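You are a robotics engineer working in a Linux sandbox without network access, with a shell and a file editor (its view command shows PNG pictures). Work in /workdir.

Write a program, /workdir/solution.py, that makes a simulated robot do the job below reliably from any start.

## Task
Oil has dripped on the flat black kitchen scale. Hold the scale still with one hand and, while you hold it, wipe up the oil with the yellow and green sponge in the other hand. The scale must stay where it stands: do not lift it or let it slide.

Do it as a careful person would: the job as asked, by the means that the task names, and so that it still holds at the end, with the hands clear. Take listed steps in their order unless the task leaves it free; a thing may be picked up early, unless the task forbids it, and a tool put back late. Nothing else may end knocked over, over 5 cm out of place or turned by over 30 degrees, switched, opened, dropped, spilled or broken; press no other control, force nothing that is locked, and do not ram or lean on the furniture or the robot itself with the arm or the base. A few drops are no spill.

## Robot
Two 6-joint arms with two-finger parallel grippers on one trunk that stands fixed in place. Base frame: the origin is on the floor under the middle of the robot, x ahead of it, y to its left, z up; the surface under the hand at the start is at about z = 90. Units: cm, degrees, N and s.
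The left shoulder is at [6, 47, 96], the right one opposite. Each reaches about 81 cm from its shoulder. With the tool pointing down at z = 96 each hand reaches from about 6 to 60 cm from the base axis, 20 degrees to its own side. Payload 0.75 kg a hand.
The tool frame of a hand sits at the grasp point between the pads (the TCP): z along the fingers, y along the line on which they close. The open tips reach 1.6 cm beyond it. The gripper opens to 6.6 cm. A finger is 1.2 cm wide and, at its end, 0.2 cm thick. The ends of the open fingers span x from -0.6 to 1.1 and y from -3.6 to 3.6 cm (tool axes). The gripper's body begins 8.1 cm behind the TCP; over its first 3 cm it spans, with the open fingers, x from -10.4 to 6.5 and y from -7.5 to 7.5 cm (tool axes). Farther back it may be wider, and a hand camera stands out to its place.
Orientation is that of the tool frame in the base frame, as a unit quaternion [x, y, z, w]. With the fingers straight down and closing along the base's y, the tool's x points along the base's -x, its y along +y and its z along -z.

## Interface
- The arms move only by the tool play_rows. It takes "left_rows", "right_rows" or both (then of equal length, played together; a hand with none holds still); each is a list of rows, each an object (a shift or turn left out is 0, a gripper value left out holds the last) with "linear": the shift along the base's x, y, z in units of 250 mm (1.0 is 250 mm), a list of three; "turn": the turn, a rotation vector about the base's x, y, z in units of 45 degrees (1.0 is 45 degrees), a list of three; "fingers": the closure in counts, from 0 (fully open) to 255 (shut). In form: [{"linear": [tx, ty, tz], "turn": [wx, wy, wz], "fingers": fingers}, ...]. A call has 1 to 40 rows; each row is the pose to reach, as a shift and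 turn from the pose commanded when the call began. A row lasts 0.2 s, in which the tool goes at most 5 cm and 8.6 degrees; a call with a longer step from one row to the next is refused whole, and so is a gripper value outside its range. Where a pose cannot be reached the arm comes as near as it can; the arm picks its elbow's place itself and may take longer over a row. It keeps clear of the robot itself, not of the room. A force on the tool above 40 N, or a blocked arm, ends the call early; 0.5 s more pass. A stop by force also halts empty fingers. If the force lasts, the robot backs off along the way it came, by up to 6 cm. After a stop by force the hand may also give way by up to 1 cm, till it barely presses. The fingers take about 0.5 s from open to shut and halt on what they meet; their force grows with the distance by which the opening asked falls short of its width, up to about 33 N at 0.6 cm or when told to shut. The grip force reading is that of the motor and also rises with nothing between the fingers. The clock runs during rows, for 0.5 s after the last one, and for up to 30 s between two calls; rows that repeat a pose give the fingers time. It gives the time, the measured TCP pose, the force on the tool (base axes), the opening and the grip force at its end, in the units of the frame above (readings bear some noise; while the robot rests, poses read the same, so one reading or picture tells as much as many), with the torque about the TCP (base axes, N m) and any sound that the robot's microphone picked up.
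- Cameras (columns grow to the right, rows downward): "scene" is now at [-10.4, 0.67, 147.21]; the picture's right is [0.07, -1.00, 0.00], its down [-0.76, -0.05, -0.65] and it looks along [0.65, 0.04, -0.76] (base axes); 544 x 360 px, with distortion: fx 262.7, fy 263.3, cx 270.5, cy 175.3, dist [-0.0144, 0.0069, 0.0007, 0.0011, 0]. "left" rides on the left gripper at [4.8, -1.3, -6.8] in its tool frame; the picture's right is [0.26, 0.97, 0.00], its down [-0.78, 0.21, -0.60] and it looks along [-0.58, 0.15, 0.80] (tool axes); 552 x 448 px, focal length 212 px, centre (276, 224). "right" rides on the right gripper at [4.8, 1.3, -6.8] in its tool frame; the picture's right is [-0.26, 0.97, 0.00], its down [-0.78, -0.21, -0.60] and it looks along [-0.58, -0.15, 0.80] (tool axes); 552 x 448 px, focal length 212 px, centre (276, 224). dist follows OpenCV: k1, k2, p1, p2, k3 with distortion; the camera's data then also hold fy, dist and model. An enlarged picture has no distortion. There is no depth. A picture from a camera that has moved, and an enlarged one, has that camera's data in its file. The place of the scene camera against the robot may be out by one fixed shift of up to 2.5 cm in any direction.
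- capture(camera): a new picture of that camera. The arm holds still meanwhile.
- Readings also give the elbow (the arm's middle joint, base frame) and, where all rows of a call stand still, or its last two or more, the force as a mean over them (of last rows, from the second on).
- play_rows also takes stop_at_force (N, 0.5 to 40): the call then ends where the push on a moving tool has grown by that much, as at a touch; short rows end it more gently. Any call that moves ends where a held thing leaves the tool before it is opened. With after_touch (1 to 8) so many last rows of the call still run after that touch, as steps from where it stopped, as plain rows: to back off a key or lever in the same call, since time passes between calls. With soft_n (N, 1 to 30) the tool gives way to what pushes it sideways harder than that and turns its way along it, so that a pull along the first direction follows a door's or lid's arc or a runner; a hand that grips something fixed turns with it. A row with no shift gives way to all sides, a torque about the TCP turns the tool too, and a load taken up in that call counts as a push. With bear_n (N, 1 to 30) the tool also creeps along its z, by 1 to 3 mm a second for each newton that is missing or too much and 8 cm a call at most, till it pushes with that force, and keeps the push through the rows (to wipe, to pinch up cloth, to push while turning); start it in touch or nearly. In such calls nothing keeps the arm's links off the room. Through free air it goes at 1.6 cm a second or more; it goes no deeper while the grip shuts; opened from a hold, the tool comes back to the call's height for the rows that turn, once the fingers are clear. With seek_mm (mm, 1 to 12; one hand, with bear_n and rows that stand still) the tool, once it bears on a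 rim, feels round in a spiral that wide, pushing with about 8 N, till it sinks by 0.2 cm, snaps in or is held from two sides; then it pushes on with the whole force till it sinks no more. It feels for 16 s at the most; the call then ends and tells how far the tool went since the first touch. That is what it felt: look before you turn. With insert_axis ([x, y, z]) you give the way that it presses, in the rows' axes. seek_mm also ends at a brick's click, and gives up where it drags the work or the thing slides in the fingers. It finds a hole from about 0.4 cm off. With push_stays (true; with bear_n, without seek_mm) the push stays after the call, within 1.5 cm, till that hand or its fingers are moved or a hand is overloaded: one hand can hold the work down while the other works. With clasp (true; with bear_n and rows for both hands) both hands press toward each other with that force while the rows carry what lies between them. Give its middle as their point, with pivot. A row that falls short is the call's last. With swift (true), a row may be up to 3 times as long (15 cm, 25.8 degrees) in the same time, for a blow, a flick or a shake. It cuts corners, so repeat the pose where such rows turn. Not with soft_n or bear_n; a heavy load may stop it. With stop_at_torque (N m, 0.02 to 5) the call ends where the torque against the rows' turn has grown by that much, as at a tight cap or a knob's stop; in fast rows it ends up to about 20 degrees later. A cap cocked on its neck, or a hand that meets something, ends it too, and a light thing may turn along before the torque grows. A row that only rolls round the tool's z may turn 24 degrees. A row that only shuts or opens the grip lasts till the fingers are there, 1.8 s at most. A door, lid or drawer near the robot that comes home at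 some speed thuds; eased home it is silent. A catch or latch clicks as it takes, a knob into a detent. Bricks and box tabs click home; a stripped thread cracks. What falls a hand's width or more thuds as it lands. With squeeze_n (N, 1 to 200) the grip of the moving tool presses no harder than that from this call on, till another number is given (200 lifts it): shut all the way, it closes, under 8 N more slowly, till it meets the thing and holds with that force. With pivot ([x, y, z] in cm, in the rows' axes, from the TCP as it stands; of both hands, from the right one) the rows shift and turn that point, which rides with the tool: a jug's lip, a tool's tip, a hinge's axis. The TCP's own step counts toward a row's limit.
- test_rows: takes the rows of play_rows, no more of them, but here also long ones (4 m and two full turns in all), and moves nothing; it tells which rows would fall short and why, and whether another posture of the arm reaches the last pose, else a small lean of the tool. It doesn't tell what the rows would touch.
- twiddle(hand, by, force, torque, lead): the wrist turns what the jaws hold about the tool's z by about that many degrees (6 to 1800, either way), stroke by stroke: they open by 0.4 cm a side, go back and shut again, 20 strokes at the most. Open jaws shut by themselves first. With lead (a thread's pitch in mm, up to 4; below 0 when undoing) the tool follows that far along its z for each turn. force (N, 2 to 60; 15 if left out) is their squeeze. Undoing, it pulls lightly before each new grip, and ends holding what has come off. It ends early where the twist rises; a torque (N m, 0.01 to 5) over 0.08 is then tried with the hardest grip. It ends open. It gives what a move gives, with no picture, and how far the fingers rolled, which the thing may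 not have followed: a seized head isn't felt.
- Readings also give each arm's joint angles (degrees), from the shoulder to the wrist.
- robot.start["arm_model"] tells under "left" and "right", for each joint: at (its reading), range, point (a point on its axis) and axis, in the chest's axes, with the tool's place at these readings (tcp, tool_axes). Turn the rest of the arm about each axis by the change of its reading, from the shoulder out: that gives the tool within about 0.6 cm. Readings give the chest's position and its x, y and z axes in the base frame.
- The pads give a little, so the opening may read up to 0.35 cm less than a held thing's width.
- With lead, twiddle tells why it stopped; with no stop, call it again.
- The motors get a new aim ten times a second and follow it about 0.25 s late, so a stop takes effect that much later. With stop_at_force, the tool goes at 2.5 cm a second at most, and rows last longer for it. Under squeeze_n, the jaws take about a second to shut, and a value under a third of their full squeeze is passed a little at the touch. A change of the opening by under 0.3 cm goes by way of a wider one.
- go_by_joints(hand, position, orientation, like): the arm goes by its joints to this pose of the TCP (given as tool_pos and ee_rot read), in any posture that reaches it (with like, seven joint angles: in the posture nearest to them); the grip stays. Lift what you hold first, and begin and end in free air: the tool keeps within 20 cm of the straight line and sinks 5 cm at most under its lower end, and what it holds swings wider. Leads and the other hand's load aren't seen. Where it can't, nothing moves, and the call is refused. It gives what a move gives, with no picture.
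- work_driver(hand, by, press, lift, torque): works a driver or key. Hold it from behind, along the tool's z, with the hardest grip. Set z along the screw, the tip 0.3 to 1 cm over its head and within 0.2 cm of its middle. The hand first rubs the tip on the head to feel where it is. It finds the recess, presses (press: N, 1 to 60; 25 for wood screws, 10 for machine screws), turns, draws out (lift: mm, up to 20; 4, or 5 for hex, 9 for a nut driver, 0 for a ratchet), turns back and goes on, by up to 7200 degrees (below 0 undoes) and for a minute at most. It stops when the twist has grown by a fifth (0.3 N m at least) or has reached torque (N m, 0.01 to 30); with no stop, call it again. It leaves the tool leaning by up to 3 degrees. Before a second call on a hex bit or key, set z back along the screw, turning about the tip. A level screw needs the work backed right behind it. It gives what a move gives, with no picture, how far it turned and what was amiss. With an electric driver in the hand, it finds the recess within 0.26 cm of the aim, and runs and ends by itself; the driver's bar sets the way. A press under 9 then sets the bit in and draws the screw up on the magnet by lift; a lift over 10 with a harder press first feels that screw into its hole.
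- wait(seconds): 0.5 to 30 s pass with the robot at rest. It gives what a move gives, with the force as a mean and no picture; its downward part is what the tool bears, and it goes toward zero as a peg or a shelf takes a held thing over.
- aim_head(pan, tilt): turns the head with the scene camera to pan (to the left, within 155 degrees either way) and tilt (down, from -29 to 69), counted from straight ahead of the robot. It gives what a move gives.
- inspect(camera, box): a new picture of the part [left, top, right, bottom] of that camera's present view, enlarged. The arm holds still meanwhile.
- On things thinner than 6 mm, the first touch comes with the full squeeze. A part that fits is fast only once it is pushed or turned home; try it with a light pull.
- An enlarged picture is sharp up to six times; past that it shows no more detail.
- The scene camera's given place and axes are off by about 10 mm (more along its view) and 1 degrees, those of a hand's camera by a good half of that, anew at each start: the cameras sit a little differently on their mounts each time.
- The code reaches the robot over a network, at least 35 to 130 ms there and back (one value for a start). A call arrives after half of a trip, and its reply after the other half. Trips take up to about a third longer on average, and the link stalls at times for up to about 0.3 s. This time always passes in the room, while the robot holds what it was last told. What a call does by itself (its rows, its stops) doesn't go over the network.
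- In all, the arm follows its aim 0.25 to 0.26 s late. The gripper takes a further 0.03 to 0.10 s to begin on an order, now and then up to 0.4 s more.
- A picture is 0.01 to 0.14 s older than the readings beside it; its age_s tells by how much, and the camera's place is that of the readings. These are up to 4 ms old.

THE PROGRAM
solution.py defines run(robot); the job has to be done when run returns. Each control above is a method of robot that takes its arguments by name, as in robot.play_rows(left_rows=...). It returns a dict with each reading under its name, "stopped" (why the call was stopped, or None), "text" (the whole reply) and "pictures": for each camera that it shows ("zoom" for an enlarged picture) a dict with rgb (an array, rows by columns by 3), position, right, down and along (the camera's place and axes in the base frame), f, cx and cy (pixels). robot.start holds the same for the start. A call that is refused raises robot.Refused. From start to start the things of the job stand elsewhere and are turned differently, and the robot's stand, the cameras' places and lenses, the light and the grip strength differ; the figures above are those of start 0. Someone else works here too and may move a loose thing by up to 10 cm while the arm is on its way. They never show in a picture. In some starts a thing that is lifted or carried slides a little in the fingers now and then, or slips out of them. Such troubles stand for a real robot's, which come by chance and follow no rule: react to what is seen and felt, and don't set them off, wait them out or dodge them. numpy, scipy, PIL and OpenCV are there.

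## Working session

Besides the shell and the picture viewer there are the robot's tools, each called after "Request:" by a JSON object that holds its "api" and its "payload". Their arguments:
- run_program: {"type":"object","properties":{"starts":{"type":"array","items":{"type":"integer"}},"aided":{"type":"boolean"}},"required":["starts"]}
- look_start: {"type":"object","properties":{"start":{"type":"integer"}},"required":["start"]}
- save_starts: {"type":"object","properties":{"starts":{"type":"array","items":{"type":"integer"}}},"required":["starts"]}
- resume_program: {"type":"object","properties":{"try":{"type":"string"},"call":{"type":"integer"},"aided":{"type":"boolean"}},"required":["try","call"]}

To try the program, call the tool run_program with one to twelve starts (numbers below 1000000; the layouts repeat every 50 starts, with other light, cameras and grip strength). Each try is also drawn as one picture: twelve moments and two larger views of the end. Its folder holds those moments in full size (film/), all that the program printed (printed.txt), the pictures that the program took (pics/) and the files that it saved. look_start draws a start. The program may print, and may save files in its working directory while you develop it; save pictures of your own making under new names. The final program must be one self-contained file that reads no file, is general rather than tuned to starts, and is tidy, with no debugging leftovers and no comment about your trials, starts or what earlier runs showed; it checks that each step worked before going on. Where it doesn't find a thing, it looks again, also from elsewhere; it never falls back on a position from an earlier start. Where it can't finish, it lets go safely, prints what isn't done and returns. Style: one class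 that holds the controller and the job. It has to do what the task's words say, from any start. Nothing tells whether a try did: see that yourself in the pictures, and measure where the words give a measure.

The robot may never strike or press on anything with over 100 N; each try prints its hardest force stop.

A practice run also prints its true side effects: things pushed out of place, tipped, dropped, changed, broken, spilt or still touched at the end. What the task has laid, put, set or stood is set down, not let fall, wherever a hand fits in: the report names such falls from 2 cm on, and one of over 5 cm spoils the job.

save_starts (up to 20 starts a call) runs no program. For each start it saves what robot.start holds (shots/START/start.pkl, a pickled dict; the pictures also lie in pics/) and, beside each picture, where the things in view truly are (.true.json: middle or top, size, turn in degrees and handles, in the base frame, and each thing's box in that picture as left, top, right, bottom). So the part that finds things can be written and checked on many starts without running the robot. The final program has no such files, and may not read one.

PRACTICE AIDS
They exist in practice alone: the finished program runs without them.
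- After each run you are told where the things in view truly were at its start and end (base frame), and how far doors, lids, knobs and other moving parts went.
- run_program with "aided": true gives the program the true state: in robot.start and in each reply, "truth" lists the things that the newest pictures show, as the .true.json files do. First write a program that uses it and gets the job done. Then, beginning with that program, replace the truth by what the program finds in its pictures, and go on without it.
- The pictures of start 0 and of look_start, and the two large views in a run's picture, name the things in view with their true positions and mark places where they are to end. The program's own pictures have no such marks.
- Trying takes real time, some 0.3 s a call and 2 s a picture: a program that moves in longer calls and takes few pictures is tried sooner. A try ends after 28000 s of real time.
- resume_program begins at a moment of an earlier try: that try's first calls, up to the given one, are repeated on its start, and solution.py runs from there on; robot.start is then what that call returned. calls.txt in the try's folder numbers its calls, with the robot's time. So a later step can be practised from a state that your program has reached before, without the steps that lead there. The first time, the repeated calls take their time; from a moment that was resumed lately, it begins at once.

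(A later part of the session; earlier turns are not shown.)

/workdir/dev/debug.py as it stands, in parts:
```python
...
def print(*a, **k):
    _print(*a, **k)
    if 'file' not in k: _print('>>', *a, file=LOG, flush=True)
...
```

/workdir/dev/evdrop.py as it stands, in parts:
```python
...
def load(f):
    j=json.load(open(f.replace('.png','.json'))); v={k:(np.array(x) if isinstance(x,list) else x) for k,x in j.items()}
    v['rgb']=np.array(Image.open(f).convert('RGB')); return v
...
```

View /workdir/runs/034_start124/film.png

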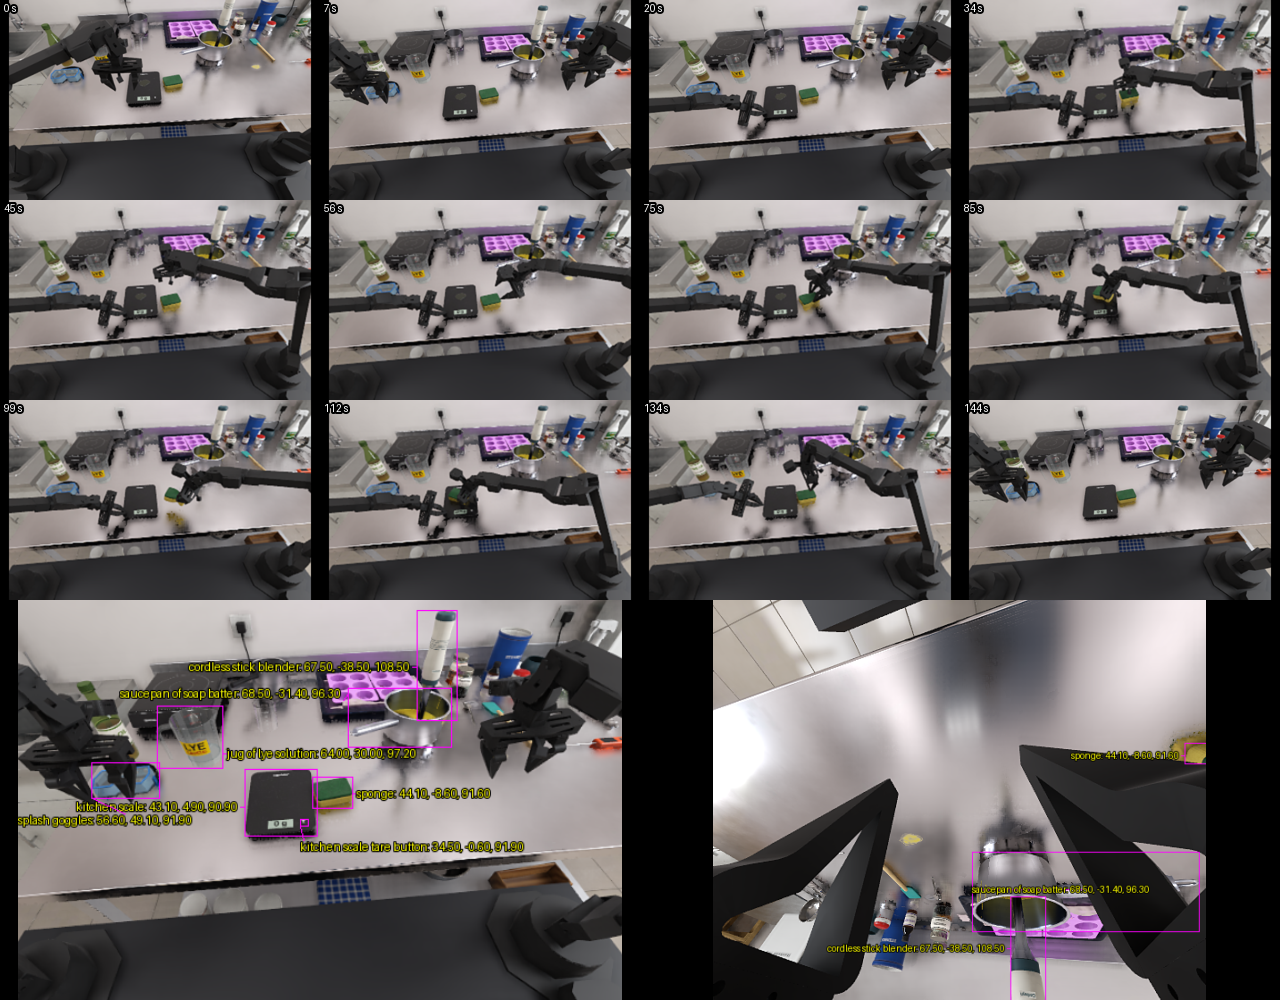

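```bash
cd /workdir && cat dev/mk.sh && wc -l dev/core.py dev/plan.py dev/job.py && cat dev/core.py
```

```text
#!/bin/sh
cd /workdir; cat dev/core.py dev/plan.py dev/job.py > dev/all.py; grep -v '#DBG' dev/all.py > dev/clean.py
case "$1" in clean) cp dev/clean.py solution.py;; peek) cat dev/all.py dev/debug.py > solution.py;; *) cat dev/clean.py dev/debug.py > solution.py;; esac
python -c "import ast;ast.parse(open('solution.py').read())"; wc -l solution.py
  326 dev/core.py
  146 dev/plan.py
  403 dev/job.py
  875 total
"""Holds a kitchen scale down with the left hand and wipes the oil off it with a sponge in the right.

Units are cm, degrees and N. A pose of the scale or the sponge is (x, y, z, yaw) of the middle of its top.
A hand's camera is tipped by a few degrees against its reading; that "tip" is fitted along with each pose.
"""
import cv2
import numpy as np
from scipy import ndimage
from scipy.optimize import least_squares
from scipy.spatial import cKDTree
from scipy.spatial.transform import Rotation as Rot

UP = np.array([0.0, 0.0, 1.0])

# The worktop and the things on it; places on the scale are in its own frame.
TABLE_Z = 90.0
BACK_ROW_X = 53.0
SPONGE_SIZE, SPONGE_CORNER, SPONGE_TOP, SCOURER = (9.0, 6.0), 0.8, TABLE_Z + 3.2, 0.7
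SCALE_SIZE, SCALE_CORNER, SCALE_TOP = (17.0, 22.0), 2.0, TABLE_Z + 1.8
DISPLAY_AT, DISPLAY_SIZE = (0.0, -8.5), (6.05, 2.45)
BUTTON_AT = (5.5, -8.6)

# The robot; FINGER is the outline of a fingertip in the tool frame.
FINGER = np.array([[1.05, 0.86, -0.4], [0.62, 0.03, 1.6], [-0.35, 0.0, 1.5], [-1.3, 0.25, -1.4]])
FINGERTIP, OPENING, WRIST, LINK, REACH = 1.6, 6.6, 20.0, 30.3, 59.3
SHOULDER = {'left': np.array([6.0, 47.0, 96.0]), 'right': np.array([6.0, -47.0, 96.0])}
PARK = {'left': np.array([28.0, 33.0, 110.0]), 'right': np.array([28.0, -40.0, 110.0])}
LOOKOUT = {'left': np.array([28.0, 16.0, 114.0]), 'right': np.array([28.0, -20.0, 114.0])}
HEAD_AIMS = ((-5, 47), (-25, 52), (15, 42))

# Holding, gripping and letting go.
ATTEMPTS = 8
HOLD_N, WIPE_N, SQUEEZE_N = 10, 5, 9
HOLD_TILT_ROLL = (40, 230)
GRIP_DEPTH, GRIP_BACK = 2.4, 0.9
EMPTY_GAP, FIRM_GAP = 0.25, 2.8
DIP = 30
ROCKING = (7, 14, 14, 7, 0, -7, -14, -14, -7, 0, 0)

# The leading fingertip's way to the sponge: height above its top, distance from its flank, roll of the hand.
HOVER = ((8, 1.5, 20), (4, 2.6, 20), (1.3, 2.6, 20))
RUN_UP = ((0.2, 1.7, 20), (-0.6, 0.8, 20))
NUDGE = ((-0.6, -0.3, 18), (-0.7, -0.9, 13))
LEVEL_OUT = ((-0.7, 0.0, 11), (-0.9, -0.3, 3), (-1.2, -0.45, 0))

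# Wiping; LOOP is the hand's way round the stain, along and across the way it leans.
WIPE_Z = SCALE_TOP + 2.5
CARRY_Z = WIPE_Z + 3.0
STAND_BY = np.array([-7.0, -20.0])
LOOP = np.array([[-4, -2, 0], [0, -2, 0], [0, 1.5, 0], [-2.5, 3.3, 0], [-4, 3.3, 0], [-4, -2, 0]])


# Geometry

def turn(degrees):
    return Rot.from_euler('z', degrees, degrees=True)


def heading(degrees):
    return turn(degrees).apply([1.0, 0.0, 0.0])


def bearing(vector):
    return np.degrees(np.arctan2(vector[1], vector[0]))


def wrap(degrees, period=360):
    return (degrees + period / 2) % period - period / 2


def about(azimuth, degrees):
    """A turn about a level axis."""
    return Rot.from_rotvec(degrees * heading(azimuth), degrees=True)


def tipping(tip):
    return Rot.from_rotvec([tip[0], tip[1], 0], degrees=True)


def pointing(azimuth, tilt, roll=0.0):
    """The attitude of a hand whose fingers lean from straight down toward an azimuth."""
    return Rot.from_euler('ZYZ', [azimuth, 180 - tilt, roll], degrees=True)


def place(pose, points):
    """Takes points from a thing's own frame to the base frame."""
    return points @ turn(pose[3]).as_matrix().T + pose[:3]


def grid(half_x, half_y, cell):
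    x, y = (np.arange(-round(h / cell), round(h / cell) + 1) * cell for h in (half_x, half_y))
    return np.stack([*np.meshgrid(x, y), np.zeros((len(y), len(x)))], -1)


def block(*spans, cell=1.0):
    """Points that fill a box."""
    return np.stack(np.meshgrid(*[np.linspace(a, b, int((b - a) / cell) + 2) for a, b in spans]), -1).reshape(-1, 3)


def outside(points, size, corner, at=(0.0, 0.0)):
    """Signed distance from a rounded rectangle."""
    q = np.abs(points[..., :2] - at) - np.array(size) / 2 + corner
    return np.linalg.norm(np.maximum(q, 0), axis=-1) + np.minimum(q.max(-1), 0) - corner


def pieces(line, length):
    """Cuts a line of points into segments of about a length."""
    points = [a + (b - a) * t for a, b in zip(line[:-1], line[1:])
              for t in np.linspace(0, 1, max(1, round(np.linalg.norm(b - a) / length)), endpoint=False)]
    points.append(line[-1])
    return np.stack([points[:-1], points[1:]], 1)


def rim(size, corner, length, at=(0.0, 0.0)):
    """The outline of a rounded rectangle, in segments."""
    line = [np.append((np.array(size) / 2 - corner) * sign + at, 0) + corner * heading(90 * k + a)
            for k, sign in enumerate([(1, 1), (-1, 1), (-1, -1), (1, -1)]) for a in (0, 30, 60, 90)]
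    return pieces(np.array(line + line[:1]), length)


# Pictures

def project(view, points):
    ray = points - view['position']
    depth = np.maximum(ray @ view['along'], 0.1)
    x, y = ray @ view['right'] / depth, ray @ view['down'] / depth
    if view.get('dist') is not None:
        k1, k2, p1, p2 = view['dist'][:4]
        r2 = x * x + y * y
        gain = 1 + k1 * r2 + k2 * r2 * r2
        x, y = x * gain + 2 * p1 * x * y + p2 * (r2 + 2 * x * x), y * gain + p1 * (r2 + 2 * y * y) + 2 * p2 * x * y
    return np.stack([view['cx'] + view['f'] * x, view['cy'] + view.get('fy', view['f']) * y], -1) - 0.5


def sample(image, pixels):
    """The image's values at these pixels; NaN outside it."""
    pixels = np.clip(pixels, -1e4, 1e4).astype(np.float32)
    return cv2.remap(image.astype(np.float32), pixels[..., 0], pixels[..., 1], cv2.INTER_LINEAR,
                     borderMode=cv2.BORDER_CONSTANT, borderValue=(np.nan,) * 3)


def tipped(view, tip):
    """The view of a camera that is tipped about its hand's grasp point."""
    r = tipping(tip)
    pivot = view.get('tcp', view['position'])
    return {**view, 'position': pivot + r.apply(view['position'] - pivot),
            **{k: r.apply(view[k]) for k in ('right', 'down', 'along')}}


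def faces(view, pose, border, slope):
    """Which segments of a thing's border have their side wall turned toward the camera."""
    ends = place(np.array(pose), border)
    normal = np.cross(ends[:, 1] - ends[:, 0], UP)
    ray = view['position'] - ends.mean(1)
    return (normal * ray).sum(1) / np.linalg.norm(normal, axis=1) > slope * ray[:, 2]


def fit_edges(feature, draw, guess, spread, reaches, step):
    """Fits the pixel segments draw(params) to where the feature falls, from their inner side, by a step or more.

    Gives the parameters and the share of the visible segments that lie on such an edge.
    """
    feature = cv2.GaussianBlur(feature.astype(np.float32), (0, 0), 0.7)
    guess = params = np.array(guess, float)
    for reach in reaches:
        ends = draw(params)
        middle, run = ends.mean(1), ends[:, 1] - ends[:, 0]
        normal = run[:, ::-1] * [-1, 1] / (np.linalg.norm(run, axis=1, keepdims=True) + 1e-9)
        shifts = np.arange(-reach - 1.5, reach + 1.6, 0.5)
        profile = sample(feature, middle[:, None] + shifts[:, None] * normal[:, None])
        drop = np.nan_to_num(profile[:, :-6] - profile[:, 6:])
        seen = np.isfinite(profile[:, len(shifts) // 2])
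        peak = drop.max(1, keepdims=True)
        offset = shifts[3:-3][drop.argmax(1)][:, None]
        weight = np.maximum(drop - 0.6 * peak, 0) * (np.abs(shifts[3:-3] - offset) <= 2) + 1e-9
        offset = (weight * shifts[3:-3]).sum(1) / weight.sum(1)
        use = seen & (peak[:, 0] > step)
        if use.sum() < 12:
            return params, 0.0
        goal = middle + offset[:, None] * normal

        def miss(p):
            return ((draw(p).mean(1) - goal) * normal).sum(1)[use]

        soft = max(0.7, reach / 4)
        params = least_squares(lambda p: np.r_[np.arcsinh(miss(p) / soft), 2 * (p - guess) / spread], params,
                               x_scale=spread, loss='soft_l1', max_nfev=15).x
    return params, (np.abs(miss(params)) < 1.5).sum() / seen.sum()


def fit_pose(view, feature, edges, guess, reaches, step):
    """Fits a thing's pose, and the tip of a hand's camera, to the thing's edges."""
    spread = np.array([3, 3, 1.5, 10, 4, 4] if 'tcp' in view else [3, 3, 1.5, 10, 0.01, 0.01], float)
    p, score = fit_edges(feature, lambda p: project(tipped(view, p[4:]), place(p, edges)), guess, spread, reaches, step)
    return {'pose': p[:4], 'tip': p[4:], 'score': score, 'view': tipped(view, p[4:])}


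def finger_lines(gap):
    return [(FINGER + [0, gap / 2, 0]) * [1, side, 1] for side in (1, -1)]


def calibrate(picture, tcp, rot, gap):
    """Shift of a hand camera on its mount (tool axes), from where it sees the fingertips."""
    a, b = finger_lines(gap)
    edges = np.concatenate([pieces(a, 0.12), pieces(b[::-1], 0.12)])
    matrix = rot.as_matrix()
    dark = -np.log(picture['rgb'].max(2) + 20.0)
    smooth = cv2.GaussianBlur(dark.astype(np.float32), (0, 0), 1.5)

    def draw(shift):
        return project(picture, tcp + (edges - shift) @ matrix.T)

    def contrast(shift):
        ends = draw(shift)
        run = ends[:, 1] - ends[:, 0]
        normal = 3 * run[:, ::-1] * [-1, 1] / np.linalg.norm(run, axis=1, keepdims=True)
        inner, outer = sample(smooth, np.stack([ends.mean(1) - normal, ends.mean(1) + normal]))
        return np.nansum(np.clip(inner - outer, -0.5, 0.5))

    axis = np.arange(-1.2, 1.21, 0.2)
    guess = max((np.array([x, y, z]) for x in axis for y in axis for z in axis[::2]), key=contrast)
    return fit_edges(dark, draw, guess, np.full(3, 0.5), (6, 4, 2, 2), 0.15)


def hand_view(picture, tcp, rot, shift, gap):
    """A hand camera's picture with its place corrected and the fingers blanked out."""
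    view = {**picture, 'position': picture['position'] + rot.apply(shift), 'tcp': tcp}
    hidden = np.zeros(picture['rgb'].shape[:2], np.uint8)
    for line in finger_lines(gap):
        a, b, c, d = project(view, tcp + rot.apply(line))
        cv2.fillPoly(hidden, [np.int32([b + 12 * (a - b), b, c, c + 12 * (d - c)])], 1)
    hidden = cv2.dilate(hidden, np.ones((13, 13), np.uint8))
    view['rgb'] = np.where(hidden[..., None], np.nan, picture['rgb']).astype(np.float32)
    return view


def green_and_yellow(rgb):
    r, g, b = np.moveaxis(cv2.GaussianBlur(rgb, (0, 0), 1), -1, 0)
    return np.uint8((g > 1.25 * r + 3) & (g > 1.15 * b + 3)), np.uint8((r > 0.9 * g) & (g > 1.5 * b + 5))


def fit_sponge(view, guess, tip=(0, 0)):
    """Refines the pose of the sponge's top from the outline of its green layer."""
    border = rim(SPONGE_SIZE, SPONGE_CORNER, 0.3)
    edges = border - SCOURER * UP * faces(view, guess, border, 0.1)[:, None, None]
    green = view['rgb'][..., 1].astype(np.float32) - view['rgb'][..., 0]
    return fit_pose(view, green, edges, [*guess, *tip], (24, 16, 10, 6, 3, 2), 8)


def find_sponge(view, near, radius):
    """The best fit among the green patches of about a sponge's size, or None."""
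    cell = 0.2
    plane = grid(radius, radius, cell) + [near[0], near[1], SPONGE_TOP]
    flat = np.nan_to_num(sample(view['rgb'], project(view, plane)))
    count, labels, stats, _ = cv2.connectedComponentsWithStats(green_and_yellow(flat)[0])
    areas = stats[:, cv2.CC_STAT_AREA] * cell ** 2 / np.prod(SPONGE_SIZE)
    found = []
    for k in range(1, count):
        if 0.3 < areas[k] < 3:
            (x, y), (w, h), yaw = cv2.minAreaRect(plane[labels == k][:, :2].astype(np.float32))
            for across in (w < h, w >= h):
                found.append(fit_sponge(view, [x, y, SPONGE_TOP, yaw + 90 * across]))
                if found[-1]['score'] > 0.8:
                    break
    return max(found, key=lambda fit: fit['score'], default=None)


def sponge_roll(picture, azimuth):
    """Roll of a sponge between the fingers, from the seam between its layers; None if no seam is seen."""
    green, yellow = (cv2.dilate(mask, np.ones((9, 9), np.uint8)) for mask in green_and_yellow(picture['rgb']))
    count, labels, stats, _ = cv2.connectedComponentsWithStats(green & yellow)
    if count < 2 or stats[1:, cv2.CC_STAT_AREA].max() < 400:
        return None
    rows, cols = np.nonzero(labels == 1 + stats[1:, cv2.CC_STAT_AREA].argmax())
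    rays = (picture['along'] * picture['f'] + np.outer(cols - picture['cx'], picture['right'])
            + np.outer(rows - picture['cy'], picture['down']))
    rays = turn(-azimuth).apply(rays)
    across = rays[:, 1:] / np.maximum(rays[:, :1], 1)
    return wrap(bearing(np.linalg.svd(across - across.mean(0), full_matrices=False)[2][0]), 180)


def fit_scale(view, guess, tip=(0, 0)):
    """Refines the pose of the scale's top from its far edges and its display."""
    border = rim(SCALE_SIZE, SCALE_CORNER, 0.6)
    edges = np.concatenate([border[~faces(view, guess, border, 0.02)],
                            rim(DISPLAY_SIZE, 0.01, 0.3, DISPLAY_AT)[:, ::-1]])
    return fit_pose(view, -np.log(view['rgb'][..., 1] + 20.0), edges, [*guess, *tip], (16, 10, 6, 3, 2), 0.25)


def find_scale(view, near, radius, yaws):
    """The place and yaw at which a dark slab with a bright display matches the picture best."""
    cell = 0.4
    light = np.log(view['rgb'].astype(np.float32)[..., 1] + 20)
    plane = grid(radius + 16, radius + 16, cell) + [near[0], near[1], SCALE_TOP]
    flat = sample(light, project(view, plane))
    dark, bright = np.nanpercentile(flat, [5, 85])
    flat = np.nan_to_num(np.clip((flat - (dark + bright) / 2) / (bright - dark) * 4, -1, 1)).astype(np.float32)
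    best = (-np.inf, None)
    for yaw in yaws:
        local = grid(16, 16, cell) @ turn(yaw).as_matrix()
        gap, display = outside(local, SCALE_SIZE, SCALE_CORNER), outside(local, DISPLAY_SIZE, 0, DISPLAY_AT) < 0
        pattern = np.where(display, 5.0, np.where(gap < 0, -1.0, gap < 3))
        match = cv2.matchTemplate(flat, pattern.astype(np.float32), cv2.TM_CCORR) / np.abs(pattern).sum()
        _, score, _, (col, row) = cv2.minMaxLoc(match)
        if score > best[0]:
            best = (score, [*plane[row + len(local) // 2, col + len(local) // 2], yaw])
    return {**fit_scale(view, best[1]), 'match': best[0]}


def find_oil(fit):
    """The yellowish patches and shiny drops on the scale's top, largest first, as points in the scale's frame."""
    cell, view = 0.1, fit['view']
    local = grid(SCALE_SIZE[0] / 2, SCALE_SIZE[1] / 2, cell)
    platform = (outside(local, SCALE_SIZE, SCALE_CORNER) < -1) & (local[..., 1] > DISPLAY_AT[1] + 2.2)
    top = np.nan_to_num(sample(view['rgb'], project(view, place(fit['pose'], local))))
    rgb = cv2.GaussianBlur(top, (0, 0), 1.5)
    tint = (rgb[..., 1] - rgb[..., 2]) / (rgb.mean(2) + 10)
    tint -= np.median(tint[platform])
    noise = 1.48 * np.median(np.abs(tint[platform]))
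    shine = cv2.GaussianBlur(np.log(top.mean(2) + 10), (0, 0), 0.5)
    shine -= ndimage.median_filter(shine, 15)
    lettering, sponge = ndimage.maximum_filter(shine > 0.7, 11), ndimage.maximum_filter(tint > 0.3, 11)
    drops = ndimage.binary_opening(shine > 0.12, np.ones((3, 3))) & ~lettering
    labels, count = ndimage.label(platform & ~sponge & (drops | (tint > max(0.05, 4 * noise))))
    patches = sorted((local[labels == k + 1] for k in range(count)), key=len, reverse=True)
    return [patch for patch in patches if len(patch) * cell ** 2 > 0.08]
```

```bash
cd /workdir && cat dev/plan.py
```

```text
# Planning

def gripper(gap):
    """Points that fill a gripper (tool frame): rail, bracket, camera, wrist and fingers."""
    parts = [block((-3, 2.8), (-7.5, 7.5), (-11.1, -8.1), cell=1.5),
             block((-11.2, -3), (-2.2, 2.2), (-13, -8.8), cell=1.5),
             block((4.2, 6.3), (-2.4, 2.4), (-8.5, -6.4), cell=1.5),
             block((-4, 4), (-4, 4), (-20, -11), cell=3)]
    for back in np.arange(0, 10, 1.2):
        half_x, half_y = min(1.9, 0.6 + 0.25 * back), gap / 2 + min(3.3, 0.3 + 0.55 * back)
        parts.append(block((-half_x, half_x), (-half_y, half_y), (1.6 - back, 1.6 - back), cell=1.5))
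    return np.concatenate(parts)


def stretch(hand, position, rot):
    """Distance from the shoulder to the wrist."""
    return np.linalg.norm(position - WRIST * rot.apply(UP) - SHOULDER[hand])


def reachable(hand, position, rot):
    """The position, drawn level toward the shoulder as far as the arm needs."""
    arm = position - WRIST * rot.apply(UP) - SHOULDER[hand]
    excess = np.hypot(*arm[:2]) - np.sqrt(REACH ** 2 - arm[2] ** 2)
    return position - max(excess, 0) * heading(bearing(arm))


def wrist_bend(position, rot):
    """By how many degrees the right fingers point down from the line of the forearm."""
    arm = position - WRIST * rot.apply(UP) - SHOULDER['right']
    slope = np.arctan2(arm[2], np.hypot(*arm[:2])) - np.arccos(min(np.linalg.norm(arm) / (2 * LINK), 1))
    below = np.sin(slope) * heading(bearing(arm)) - np.cos(slope) * UP
    return np.degrees(np.arcsin(rot.apply(UP) @ below))


def leading_tip(side):
    return np.array([FINGER[1, 0], side * OPENING / 2, FINGERTIP])


def beside(sponge, height, aside, roll):
    """The hand pose that has its leading fingertip so high above the sponge's top and so far outside its flank.

    The leading finger is the one nearer the shoulder, and the roll lowers it. Higher up the hand stands back,
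    so that the camera keeps the sponge in view.
    """
    middle, azimuth, side = sponge['pose'][:3], sponge['pose'][3], sponge['side']
    ahead, left = heading(azimuth), heading(azimuth + 90)
    rot = about(azimuth, -side * roll) * pointing(azimuth, sponge['tilt'])
    back = GRIP_BACK + 0.9 * np.tan(np.radians(sponge['tilt'])) * max(height - 1.3, 0)
    fingertip = middle + side * (SPONGE_SIZE[1] / 2 + aside) * left + height * UP - back * ahead
    return fingertip - rot.apply(leading_tip(side)), rot


def drift(sponge, rot):
    """How far a hand that is tipped at its wrist strays as it turns from where it saw the sponge to this attitude."""
    swing = WRIST * (rot.apply(UP) - sponge['axis'])
    return tipping(sponge['tip']).apply(swing) - swing


def aimed(sponge, position, rot):
    """The pose to ask for, so that the hand truly stands so beside the sponge."""
    asked = tipping(sponge['tip']).inv() * rot
    return position - drift(sponge, asked), asked


def awkwardness(hand, position, rot, body, obstacles):
    """By how many centimetres a pose lacks room, reach and distance from the things at the back of the worktop."""
    points = position + rot.apply(body)
    room = obstacles.query(points, distance_upper_bound=4.0)[0].min()
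    return 2 * max(4 - room, 0) + max(stretch(hand, position, rot) - 56, 0) + max(points[:, 0].max() - BACK_ROW_X, 0)


def least_tilt(position, azimuth, least):
    """The least lean of the right hand at which it reaches a position with a bent elbow."""
    tilts = range(least, 51)
    return next((t for t in tilts if stretch('right', position, pointing(azimuth, t)) < REACH - 1.5), tilts[-1])


def choose_tilt(oil):
    """The lean of the hand that wipes."""
    azimuth = bearing(oil - SHOULDER['right'])
    return least_tilt(oil - 0.7 * heading(azimuth) + 2.5 * UP, azimuth, 32)


def choose_hold(scale, oil, tilt, eye):
    """Spot near the rim (scale frame) and hand orientation that keep clear of the wiping hand and of the view."""
    azimuth = bearing(oil - SHOULDER['right'])
    hand = pointing(azimuth, tilt).apply(gripper(3.2))
    wiper = np.concatenate([turn(azimuth).apply(block((-3, 6), (-3, 3), (0, 3.2))), hand + 2 * UP, hand + 4.5 * UP])
    sight = [oil + block((-2, 2), (-2, 2), (0, 0), cell=2) + t * (eye - oil) for t in np.arange(0, 0.5, 0.02)]
    obstacles = cKDTree(np.concatenate([wiper + oil + corner for corner in turn(azimuth).apply(LOOP)] + sight))
    body, options = gripper(0), []
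    for spot in rim(np.array(SCALE_SIZE) - 3.8, 0.4, 2.0)[:, 0]:
        at = place(scale, spot)
        if np.linalg.norm(spot[:2] - BUTTON_AT) < 5 or at[1] < oil[1]:
            continue
        on_display = outside(spot, DISPLAY_SIZE, 0, DISPLAY_AT) < 1.8
        for swing in (-60, -45, -30, -15, -5):
            lean = bearing(at - SHOULDER['left']) + swing
            rot = pointing(lean, *HOLD_TILT_ROLL)
            cost = awkwardness('left', at - FINGERTIP * rot.apply(UP), rot, body, obstacles)
            options.append((cost + abs(wrap(lean - bearing(scale[:3] - at))) / 60 + 2.5 * on_display, spot, rot))
    return min(options, key=lambda option: option[0])[1:]


def choose_grasp(pose, tilt, obstacles, liked=None):
    """The sponge as the job knows it: its pose, turned the way the hand leans, that lean and the leading finger."""
    radial = bearing(pose[:3] - SHOULDER['right'])

    def cost(azimuth):
        twist = abs(wrap(azimuth - radial))
        flipped = liked is not None and abs(wrap(azimuth - liked)) > 90
        return (awkwardness('right', pose[:3], pointing(azimuth, tilt), gripper(OPENING), obstacles)
                + twist / 100 + max(twist - 115, 0) / 2 + 3 * flipped)

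    azimuth = min((pose[3], pose[3] + 180), key=cost)
    sponge = {'pose': np.array([*pose[:3], azimuth]), 'tip': np.zeros(2), 'axis': -UP,
              'tilt': tilt, 'side': 1 if wrap(azimuth - radial) > 0 else -1}
    while min(wrist_bend(*beside(sponge, *way)) for way in (RUN_UP[0], (-GRIP_DEPTH, 0, 0))) < 8 < sponge['tilt']:
        sponge['tilt'] -= 1
    return sponge


def too_far(sponge):
    """By how much the sponge has to come nearer, for the arm's reach and the things at the back of the worktop."""
    position, rot = beside(sponge, -GRIP_DEPTH, -1.5, 0)
    behind = (position + rot.apply(gripper(OPENING)))[:, 0].max() - BACK_ROW_X - 1
    return max(1.4 * behind, stretch('right', position, rot) - REACH + 1.5)


def nudged(sponge):
    """Where the finger's push will have left the sponge, which it also turns a little."""
    shift = np.array([*(-0.7 * heading(sponge['pose'][3] + 90)), 4])
    return {**sponge, 'pose': sponge['pose'] + sponge['side'] * shift}


def resting_place(sponge):
    """The sponge's place, kept off the worktop's edge and off the things at its back."""
    return {**sponge, 'pose': np.array([np.clip(sponge['pose'][0], 28.5, 44), *sponge['pose'][1:]])}


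def in_place(sponge, home):
    """Whether the sponge lies on the worktop about as it lay at first."""
    offset = sponge['pose'] - home['pose']
    return np.linalg.norm(offset[:2]) < 4.3 and offset[2] < 1.2 and abs(wrap(offset[3], 180)) < 24
```

```bash
cd /workdir && cat dev/job.py
```

```text
class Job:
    """Holds the scale down with the left hand and wipes it with the sponge in the right."""

    def __init__(self, robot):
        self.robot = robot
        self.state = robot.start
        self.mount = {}
        self.scene = None
        self.scale_seen = None
        self.scale = None
        self.stain = None
        self.left_body = np.zeros((0, 3))
        self.tilt = None
        self.home = None
        self.carrying = False
        self.held_azimuth = None

    # Controller

    def position(self, hand):
        return np.array(self.state[f'{hand}_tool_pos'], float)

    def rotation(self, hand):
        return Rot.from_quat(self.state[f'{hand}_ee_rot'])

    def azimuth(self):
        """Which way the right fingers lean."""
        return bearing(self.rotation('right').apply([0, 1, 0])) - 90

    def gap(self, hand):
        return self.state[f'{hand}_finger_gap']

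    def holding(self):
        return bool(self.state.get('left_still pressing with'))

    def play(self, hand, rows, **options):
        self.state = self.robot.play_rows(**{f'{hand}_rows': rows}, **options)
        if self.carrying:
            self.held_azimuth = self.azimuth()
            if self.gap('right') < EMPTY_GAP:
                self.carrying = False
                raise RuntimeError('the sponge slipped out of the fingers')
        if self.state['stopped']:
            raise RuntimeError(f"the {hand} hand was stopped: {self.state['stopped']}")

    def move(self, hand, position, rot, pace=3.0, within=0.5, tries=3, **grip):
        """Goes straight to a pose and makes up for what the soft joints leave undone."""
        position = reachable(hand, position, rot)
        for _ in range(tries):
            shift = position - self.position(hand)
            twist = (rot * self.rotation(hand).inv()).as_rotvec(degrees=True)
            count = min(39, int(max(np.linalg.norm(shift) / pace, np.linalg.norm(twist) / 6.5)) + 1)
            self.play(hand, [{'linear': (t * shift / 25).tolist(), 'turn': (t * twist / 45).tolist(), **grip}
                             for t in [*np.arange(1, count + 1) / count, 1]])
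            miss = np.linalg.norm(position - self.position(hand))
            if miss < within:
                return
        if miss > 4:
            raise RuntimeError(f'the {hand} hand did not get where it was sent')

    def press(self, hand, force, path, **options):
        """Bears down with a force while following a path of shifts."""
        rows = [{'linear': (np.asarray(shift) / 25).tolist()} for shift in path]
        self.play(hand, rows, bear_n=force, insert_axis=[0, 0, -1], **options)

    def rise(self, hand, height):
        x, y, z = self.position(hand)
        if z < height - 0.6:
            self.move(hand, np.array([x, y, height]), self.rotation(hand), pace=1.5, within=0.8, tries=4)

    def park(self, hand):
        """Takes an empty hand up and to its side."""
        if hand == 'right' and self.gap(hand) < OPENING - 0.3:
            self.play(hand, [{'fingers': 0}] * 3)
        self.rise(hand, TABLE_Z + 12)
        turned = (self.rotation(hand) * pointing(0, 0).inv()).magnitude() > 0.1
        if turned or np.linalg.norm(self.position(hand) - PARK[hand]) > 2:
            self.move(hand, PARK[hand], pointing(0, 0), within=2, fingers=0)

    # Seeing

    def picture(self, camera):
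        return self.robot.capture(camera=camera)['pictures'][camera]

    def look(self, hand):
        return hand_view(self.picture(hand), self.position(hand), self.rotation(hand), self.mount[hand], self.gap(hand))

    def views(self, hand):
        """Views of the worktop from one place after another."""
        for pan, tilt in HEAD_AIMS:
            self.robot.aim_head(pan=pan, tilt=tilt)
            self.scene = self.picture('scene')
            yield self.scene
        self.move(hand, LOOKOUT[hand], pointing(0, 0), within=2)
        view = self.look(hand)
        self.park(hand)
        yield view

    def close_view(self, at):
        middle = project(self.scene, at)
        half = np.array([20, 13.3]) * self.scene['f'] / ((at - self.scene['position']) @ self.scene['along'])
        box = np.clip([middle - half, middle + half], 0, self.scene['rgb'].shape[1::-1])
        return self.robot.inspect(camera='scene', box=box.astype(int).ravel().tolist())['pictures']['zoom']

    def prepare(self):
        """Parks the hands and measures how their cameras sit."""
        for hand in PARK:
            if hand not in self.mount:
                self.park(hand)
                shift, score = calibrate(self.picture(hand), self.position(hand), self.rotation(hand), self.gap(hand))
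                self.mount[hand] = shift if score > 0.5 else np.zeros(3)

    def locate_scale(self):
        for view in self.views('left'):
            fit = find_scale(view, (44, 3), 24, range(0, 360, 5))
            if fit['score'] > 0.6 and fit['match'] > 0.5:
                fit = fit_scale(self.close_view(fit['pose'][:3]), fit['pose'])
                if fit['score'] < 0.5:
                    continue
                self.scale_seen = fit['pose']
                patches = find_oil(fit)
                if self.stain is None and patches and len(patches[0]) > 100:
                    self.stain = patches[0]
                if self.stain is not None:
                    return
        raise RuntimeError('no scale with oil on it was found')

    def locate_sponge(self):
        for view in self.views('right'):
            fit = find_sponge(view, (38, -10), 36)
            if fit and fit['score'] > 0.7:
                return np.array([*fit['pose'][:2], SPONGE_TOP, fit['pose'][3]])
        raise RuntimeError('the sponge was not found')

    def oil_left(self):
        """What is left of the oil; also makes sure that the scale stands where it stood."""
        fit = fit_scale(self.close_view(self.scale_seen[:3]), self.scale_seen)
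        if fit['score'] < 0.4 or np.linalg.norm(fit['pose'][:2] - self.scale_seen[:2]) > 1.5:
            self.park('left')
            raise RuntimeError('the scale is not seen where it stood')
        stain = cKDTree(self.stain)
        return [patch for patch in find_oil(fit) if stain.query(patch)[0].min() < 1.5]

    # The job

    def stain_middle(self, scale):
        return place(scale, (self.stain.min(0) + self.stain.max(0)) / 2)

    def hold_scale(self):
        """Sets the shut left fingers on the scale near its rim and leaves them pressing down."""
        if self.carrying:
            self.stand_by()
        else:
            self.park('right')
        self.park('left')
        self.locate_scale()
        pose = np.array([*self.scale_seen[:2], SCALE_TOP, self.scale_seen[3]])
        oil = self.stain_middle(pose)
        spot, rot = choose_hold(pose, oil, self.tilt or choose_tilt(oil), self.scene['position'])
        offset = -FINGERTIP * rot.apply(UP)
        fit = None
        for height in (13, 6):
            self.move('left', place(pose, spot) + offset + height * UP, rot, within=1)
            view = self.look('left')
            fit = fit_scale(view, pose, fit['tip']) if fit else find_scale(view, pose, 6, pose[3] + np.arange(-8, 9, 4))
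            if fit['score'] < 0.6 or abs(fit['pose'][2] - SCALE_TOP) > 2:
                raise RuntimeError('the left camera does not see the scale where it was expected')
            pose = fit['pose']
        self.play('left', [{'fingers': 255}] * 3)
        touch = place(pose, spot) + offset
        self.move('left', touch + 1.2 * UP, rot, pace=1.2, within=0.4)
        self.press('left', HOLD_N, np.zeros((14, 3)), push_stays=True)
        if not self.holding() or abs(self.position('left')[2] - touch[2]) > 1.2:
            self.park('left')
            raise RuntimeError('the left fingers did not come to rest on the scale')
        self.scale = np.array([*pose[:2], SCALE_TOP, pose[3]])
        self.left_body = self.position('left') + rot.apply(gripper(0))
        self.tilt = self.tilt or choose_tilt(self.stain_middle(self.scale))

    def sighted(self, sponge, fit):
        """The sponge, brought up to date with a fit from the hand's present pose."""
        yaw = sponge['pose'][3] + wrap(fit['pose'][3] - sponge['pose'][3], 180)
        return {**sponge, 'pose': np.array([*fit['pose'][:3], yaw]), 'tip': fit['tip'],
                'axis': self.rotation('right').apply(UP)}

    def search_sponge(self, sponge):
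        """Finds the sponge with the right camera, near where it should lie."""
        fit = find_sponge(self.look('right'), sponge['pose'], 14)
        if not fit or fit['score'] < 0.6 or np.linalg.norm((fit['pose'] - sponge['pose'])[:2]) > 5:
            raise RuntimeError('the sponge does not lie where it was expected')
        return self.sighted(sponge, fit)

    def follow_sponge(self, sponge):
        """Looks at the sponge from close by; None unless it lies flat and very nearly as expected."""
        expected = sponge['pose'] - [*drift(sponge, self.rotation('right')), 0]
        fit = fit_sponge(self.look('right'), expected, sponge['tip'])
        askew = np.linalg.norm(fit['tip'] - sponge['tip']) > 8
        if fit['score'] < 0.65 or askew or np.any(np.abs(fit['pose'] - expected) > [2.5, 2.5, 1.2, 25]):
            return None
        return self.sighted(sponge, fit)

    def tip_height(self, sponge):
        """How high the leading fingertip is above the sponge's top."""
        rot = self.rotation('right')
        finger = (tipping(sponge['tip']) * rot).apply(leading_tip(sponge['side']))
        return (self.position('right') + drift(sponge, rot) + finger - sponge['pose'][:3])[2]

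    def move_beside(self, sponge, way, **options):
        self.move('right', *aimed(sponge, *beside(sponge, *way)), **options)

    def edge_in(self, sponge, ways):
        """Takes the leading fingertip along in short steps, never upward: that would tip the sponge."""
        for height, aside, roll in ways:
            self.move_beside(sponge, (min(height, self.tip_height(sponge)), aside, roll), pace=0.3, tries=1)
            self.tip_log(sponge) #DBG

    def sink(self, sponge, height):
        """Lowers the leading fingertip to a height above the sponge's top, without passing it."""
        for _ in range(5):
            excess = self.tip_height(sponge) - height
            if excess < 0.3:
                return
            self.play('right', [{'linear': [0, 0, -0.8 * excess * t / 25]} for t in (1 / 3, 2 / 3, 1, 1)])

    def draw_near(self, sponge, distance):
        """Hooks two fingertips behind the sponge's far side and slides it toward the robot."""
        middle, yaw = sponge['pose'][:3], sponge['pose'][3]
        quarters = round((bearing(middle - SHOULDER['right']) / 2 - yaw) / 90)
        azimuth, half = yaw + 90 * quarters, SPONGE_SIZE[quarters % 2] / 2
        out = heading(azimuth)
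        rot = pointing(azimuth, least_tilt(middle + (half + 2) * out + 4 * UP, azimuth, 28))
        self.move('right', middle + 6 * UP, rot, within=1, fingers=150)
        edge = self.search_sponge(sponge)['pose'][:3] + half * out - FINGERTIP * rot.apply(UP)
        for beyond, height in ((2.8, 3), (2.8, 1), (2, -0.6), (1.5, -1.2), (1.6 - distance / 2, -1.4),
                               (1.6 - distance, -1.6), (3 - distance, -1), (3.5 - distance, 4)):
            self.move('right', edge + beyond * out + height * UP, rot, pace=0.7, tries=1)

    def hover_over_sponge(self):
        """Finds the sponge from afar, brings the open hand over it and looks again."""
        scale = place(self.scale, block(*[(-side / 2, side / 2) for side in SCALE_SIZE], (0, 0)))
        obstacles = cKDTree(np.concatenate([scale, self.left_body]))
        self.park('right')
        sponge = choose_grasp(self.locate_sponge(), self.tilt, obstacles, self.held_azimuth)
        self.move_beside(sponge, HOVER[0], within=1.5)
        return self.search_sponge(sponge)

    def approach_sponge(self):
        """Hovers over the sponge, after drawing it nearer if it lies too far back."""
        for _ in range(3):
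            sponge = self.hover_over_sponge()
            self.home = self.home or sponge
            if too_far(sponge) <= 0:
                return sponge
            self.draw_near(sponge, min(too_far(sponge) + 1.5, 6))
        raise RuntimeError('the sponge lies too far back')

    def take_sponge(self):
        """Pinches the sponge across its width and lifts it a little.

        The fingers open barely wider than the sponge, so one comes down beside it first and nudges it along,
        which leaves all the room to the other. The slanting run-up takes the slack out of the joints.
        """
        sponge = self.approach_sponge()
        for way in HOVER[1:]:
            self.move_beside(sponge, way, pace=1.2, within=0.6, tries=2)
            sponge = self.follow_sponge(sponge)
            if sponge is None:
                raise RuntimeError('the sponge has moved')
        self.tip_log(sponge) #DBG
        self.edge_in(sponge, RUN_UP)
        self.sink(sponge, RUN_UP[-1][0])
        self.edge_in(sponge, NUDGE)
        sponge = self.follow_sponge(nudged(sponge))
        if sponge is None:
            raise RuntimeError('the sponge does not lie flat by the finger')
        self.tip_log(sponge) #DBG
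        self.edge_in(sponge, LEVEL_OUT)
        self.sink(sponge, -GRIP_DEPTH - 0.15)
        self.tip_log(sponge) #DBG
        self.play('right', [{'fingers': 255}] * 3, squeeze_n=SQUEEZE_N)
        if self.gap('right') < EMPTY_GAP:
            raise RuntimeError('the fingers closed on nothing')
        self.carrying = True
        self.rise('right', max(CARRY_Z, self.position('right')[2] + 4))
        roll = sponge_roll(self.picture('right'), self.azimuth())
        if roll is None or abs(roll) > 25 or not FIRM_GAP < self.gap('right') < 5.8:
            self.set_down(sponge, np.clip(0.6 * (roll or 0), -40, 40))
            raise RuntimeError('the sponge did not sit well in the fingers')

    def set_down(self, sponge, roll=0.0):
        """Stands the sponge on its front edge and opens: it sinks back flat, clear of the fingers it clings to.

        A sponge that sits rolled in the grip is turned back by that roll, so that it cannot land on its side.
        """
        azimuth = sponge['pose'][3]
        position, rot = beside(sponge, -GRIP_DEPTH, (OPENING - SPONGE_SIZE[1]) / 2, 0)
        self.move('right', *aimed(sponge, position + 4 * UP, rot), pace=2, within=1.5)
        edge = sponge['pose'][:3] + SPONGE_SIZE[0] / 2 * heading(azimuth) - (SPONGE_TOP - TABLE_Z) * UP
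        dip = about(azimuth + 90, DIP) * about(azimuth, -roll)
        position, rot = edge + dip.apply(position - edge), dip * rot
        self.move('right', *aimed(sponge, position + 2.2 * UP, rot), pace=2, within=1)
        self.move('right', *aimed(sponge, position + 0.3 * UP, rot), pace=0.8, tries=1)
        self.sink(sponge, (position + rot.apply(leading_tip(sponge['side'])) - sponge['pose'][:3])[2])
        self.let_go(sponge)
        self.rise('right', position[2] + 4)

    def let_go(self, sponge):
        """Opens the fingers, and rocks them if the sponge is not seen to lie flat."""
        self.carrying = False
        self.play('right', [{'fingers': 0}] * 4)
        for _ in range(3):
            if self.follow_sponge(sponge):
                return
            self.play('right', [{'turn': (roll * heading(sponge['pose'][3]) / 45).tolist()} for roll in ROCKING])

    def wipe_azimuth(self):
        return bearing(self.stain_middle(self.scale) - SHOULDER['right'])

    def stand_by(self):
        """Holds the sponge over the free worktop beside the scale, out of the head camera's way."""
        self.rise('right', CARRY_Z)
        position = np.array([*(self.scale[:2] + STAND_BY), CARRY_Z])
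        self.move('right', position, pointing(self.wipe_azimuth(), self.tilt), pace=2, within=1)

    def wipe_round(self, patch):
        """Rubs the sponge once round the stain, shifted toward a patch of oil and clear of the button."""
        azimuth, middle = self.wipe_azimuth(), self.stain_middle(self.scale)
        rot = pointing(azimuth, self.tilt)
        toward = place(self.scale, (patch.min(0) + patch.max(0)) / 2) - middle
        corners = middle + toward * min(1, 1.5 / (np.linalg.norm(toward) + 1e-6)) + turn(azimuth).apply(LOOP)
        away = corners - place(self.scale, np.array([*BUTTON_AT, 0]))
        lack = np.maximum(2.8 - outside(turn(-azimuth).apply(away), SPONGE_SIZE, SPONGE_CORNER), 0)
        corners += away * (lack / np.linalg.norm(away, axis=1))[:, None]
        corners = np.array([reachable('right', np.array([x, y, WIPE_Z]), rot) for x, y, _ in corners])
        self.move('right', corners[0] + (CARRY_Z - WIPE_Z) * UP, rot, pace=2, within=1)
        self.move('right', corners[0] + 0.7 * UP, rot, pace=1, within=0.7)
        if not self.holding():
            raise RuntimeError('the left hand no longer holds the scale')
        self.press('right', WIPE_N, np.zeros((8, 3)))
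        self.press('right', WIPE_N, pieces(corners, 0.8)[:, 1] - corners[0])

    def clean_scale(self):
        """Wipes until no oil is seen, and once more for the film that is too thin to see."""
        self.prepare()
        if not self.holding():
            self.hold_scale()
        if not self.carrying:
            self.take_sponge()
        looked_clean = False
        for _ in range(7):
            self.stand_by()
            patches = self.oil_left()
            if looked_clean and not patches:
                return
            looked_clean = not patches
            if self.gap('right') < FIRM_GAP:
                self.set_down(resting_place(self.home))
                raise RuntimeError('the sponge has slid in the fingers')
            self.wipe_round(patches[0] if patches else self.stain)
        raise RuntimeError('oil is still seen on the scale')

    def return_sponge(self):
        """Sets the sponge down where it lay, and looks that it stayed there."""
        if self.home is None:
            return
        if not self.carrying:
            if in_place(self.hover_over_sponge(), self.home):
                return
            self.take_sponge()
        goal = resting_place(self.home)
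        self.stand_by()
        self.set_down(goal)
        if not in_place(self.search_sponge(goal), self.home):
            raise RuntimeError('the sponge does not lie as it lay')

    def clear_hands(self):
        """Takes both hands away; a sponge that is still held is first set down beside the scale."""
        if self.carrying:
            self.carrying = False
            pose = [*(self.scale[:2] + STAND_BY), self.home['pose'][2], self.wipe_azimuth()]
            self.rise('right', CARRY_Z)
            self.set_down({**self.home, 'pose': np.array(pose)})
        self.park('left')
        self.park('right')

    def run(self):
        for step, what in ((self.clean_scale, 'wiping up the oil'), (self.return_sponge, 'putting the sponge back'),
                           (self.clear_hands, 'taking the hands away')):
            for _ in range(ATTEMPTS):
                try:
                    step()
                    print(f'Done: {what}.')
                    break
                except (RuntimeError, self.robot.Refused) as setback:
                    print(f'Setback: {setback}.')
            else:
                print(f'Not done: {what}.')


def run(robot):
    Job(robot).run()
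```

```bash
cd /workdir && ls shots | wc -l && ls shots | tr '\n' ' ' && ls shots/0 shots/0/pics 2>/dev/null; f=$(ls shots/0/pics/*scene*.true.json 2>/dev/null || ls shots/0/*scene*.true.json); python -c "
import json,sys
d=json.load(open('$f'))
print(json.dumps(d)[:1500])
"; ls; cat dev/sm.py
```

```text
40
0 1 10 11 12 13 14 15 16 17 18 19 2 20 21 22 23 24 25 26 27 28 29 3 30 31 32 33 34 35 36 37 38 39 4 5 6 7 8 9 shots/0:
pics
start.pkl

shots/0/pics:
000_left.json
000_left.png
000_left.true.json
000_right.json
000_right.png
000_right.true.json
000_scene.json
000_scene.png
000_scene.true.json
{"time_s": 0.0, "things": [{"name": "sponge", "centre": [47.0, -7.9, 91.6], "corners": [[50.8, -11.8, 91.7], [49.1, -3.0, 92.9], [43.2, -4.1, 90.3], [44.9, -12.9, 90.3]], "top_z": 93.2, "box": [296, 134, 332, 159]}, {"name": "kitchen scale", "centre": [43.0, 10.0, 90.9], "size": [17.0, 22.0, 1.8], "yaw": -90.0, "tilt": 0, "foot_top_z": [90.0, 91.8], "box": [219, 129, 283, 184]}, {"name": "kitchen scale tare button", "centre": [34.4, 4.5, 91.9], "handles": [[34.4, 4.5, 92.1]], "moves": "slides", "axis": [0.0, 0.0, -1.0], "now": -0.0, "shut_open": [0.0, 0.2], "box": [266, 173, 273, 179]}, {"name": "probe thermometer", "centre": [58.0, -87.1, 90.9], "size": [21.3, 3.2, 1.8], "yaw": -90.0, "tilt": 0, "foot_top_z": [90.0, 91.8], "box": [527, 132, 553, 135]}, {"name": "spatula with a wooden handle", "centre": [73.5, -68.5, 90.6], "size": [27.0, 4.9, 1.3], "yaw": -178.0, "tilt": 0, "foot_top_z": [90.0, 91.3], "box": [456, 86, 501, 131]}]}
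dev
pics
runs
shots
solution.py
start0
import sys,glob,re
num=lambda s:[float(x) for x in re.findall(r'-?\d+\.?\d*',s.replace('np.float64',''))]
for d in sorted(glob.glob(f'/workdir/runs/{int(sys.argv[1]):03d}_*')):
    out=d.split('start')[-1]+':'; T=[0]*5; gap=0; prev=''; low=9; z=0; opened=False
    for l in open(d+'/log.txt'):
        if '  T sponge' in l:
            T=num(l)
            if opened: out+=f' ->{T[2]},{T[3]} y{T[4]:.0f}'; opened=False
        m=re.search(r' r \[(.*?)\].* gap (\S+)',l)
        if m:
            g=float(m.group(2)); z=num(m.group(1))[2]
            if 'wipe_round' in l: low=min(low,g)
            if 'set_down' in l and g>6.4 and gap<6.4: out+=f' | rel c{T[2]} t{T[3]}'; opened=True
            gap=g
        if 'choose_grasp' in l: nf=0; v=num(l); out+=f'\n   G t{v[4]:.0f} tw{v[6]:.0f} y{T[4]:.0f}'
        elif 'fit_sponge' in l:
            v=num(l)
            if 'follow_sponge<take' in prev: nf+=1
            if 'follow_sponge<take' in prev and nf==3: out+=f' nudged sc{v[6]:.2f} dz{v[2]-lastz:.1f} dyaw{(v[3]-lasty+90)%180-90:.0f}'
            if 'set_down' in prev: out+=f' sc{v[6]:.2f} dz{v[2]-lastz:.1f}'
            else: lastz,lasty=v[2],v[3]
        elif 'sponge_roll' in l: out+=f' roll {l.split()[1][:4]} gap {gap} c{T[2]} y{T[4]:.0f}'
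        elif 'find_oil' in l:
            out+=' oil'+str([a for a in re.findall(r'\((\d+\.\d+), array',l)]).replace("'",'')+(f' g{low}' if low<9 else ''); low=9
        elif '>> Setback' in l or '>> Not' in l: out+=' !!'+l[12:].strip()
        prev=l
    print(out)
```

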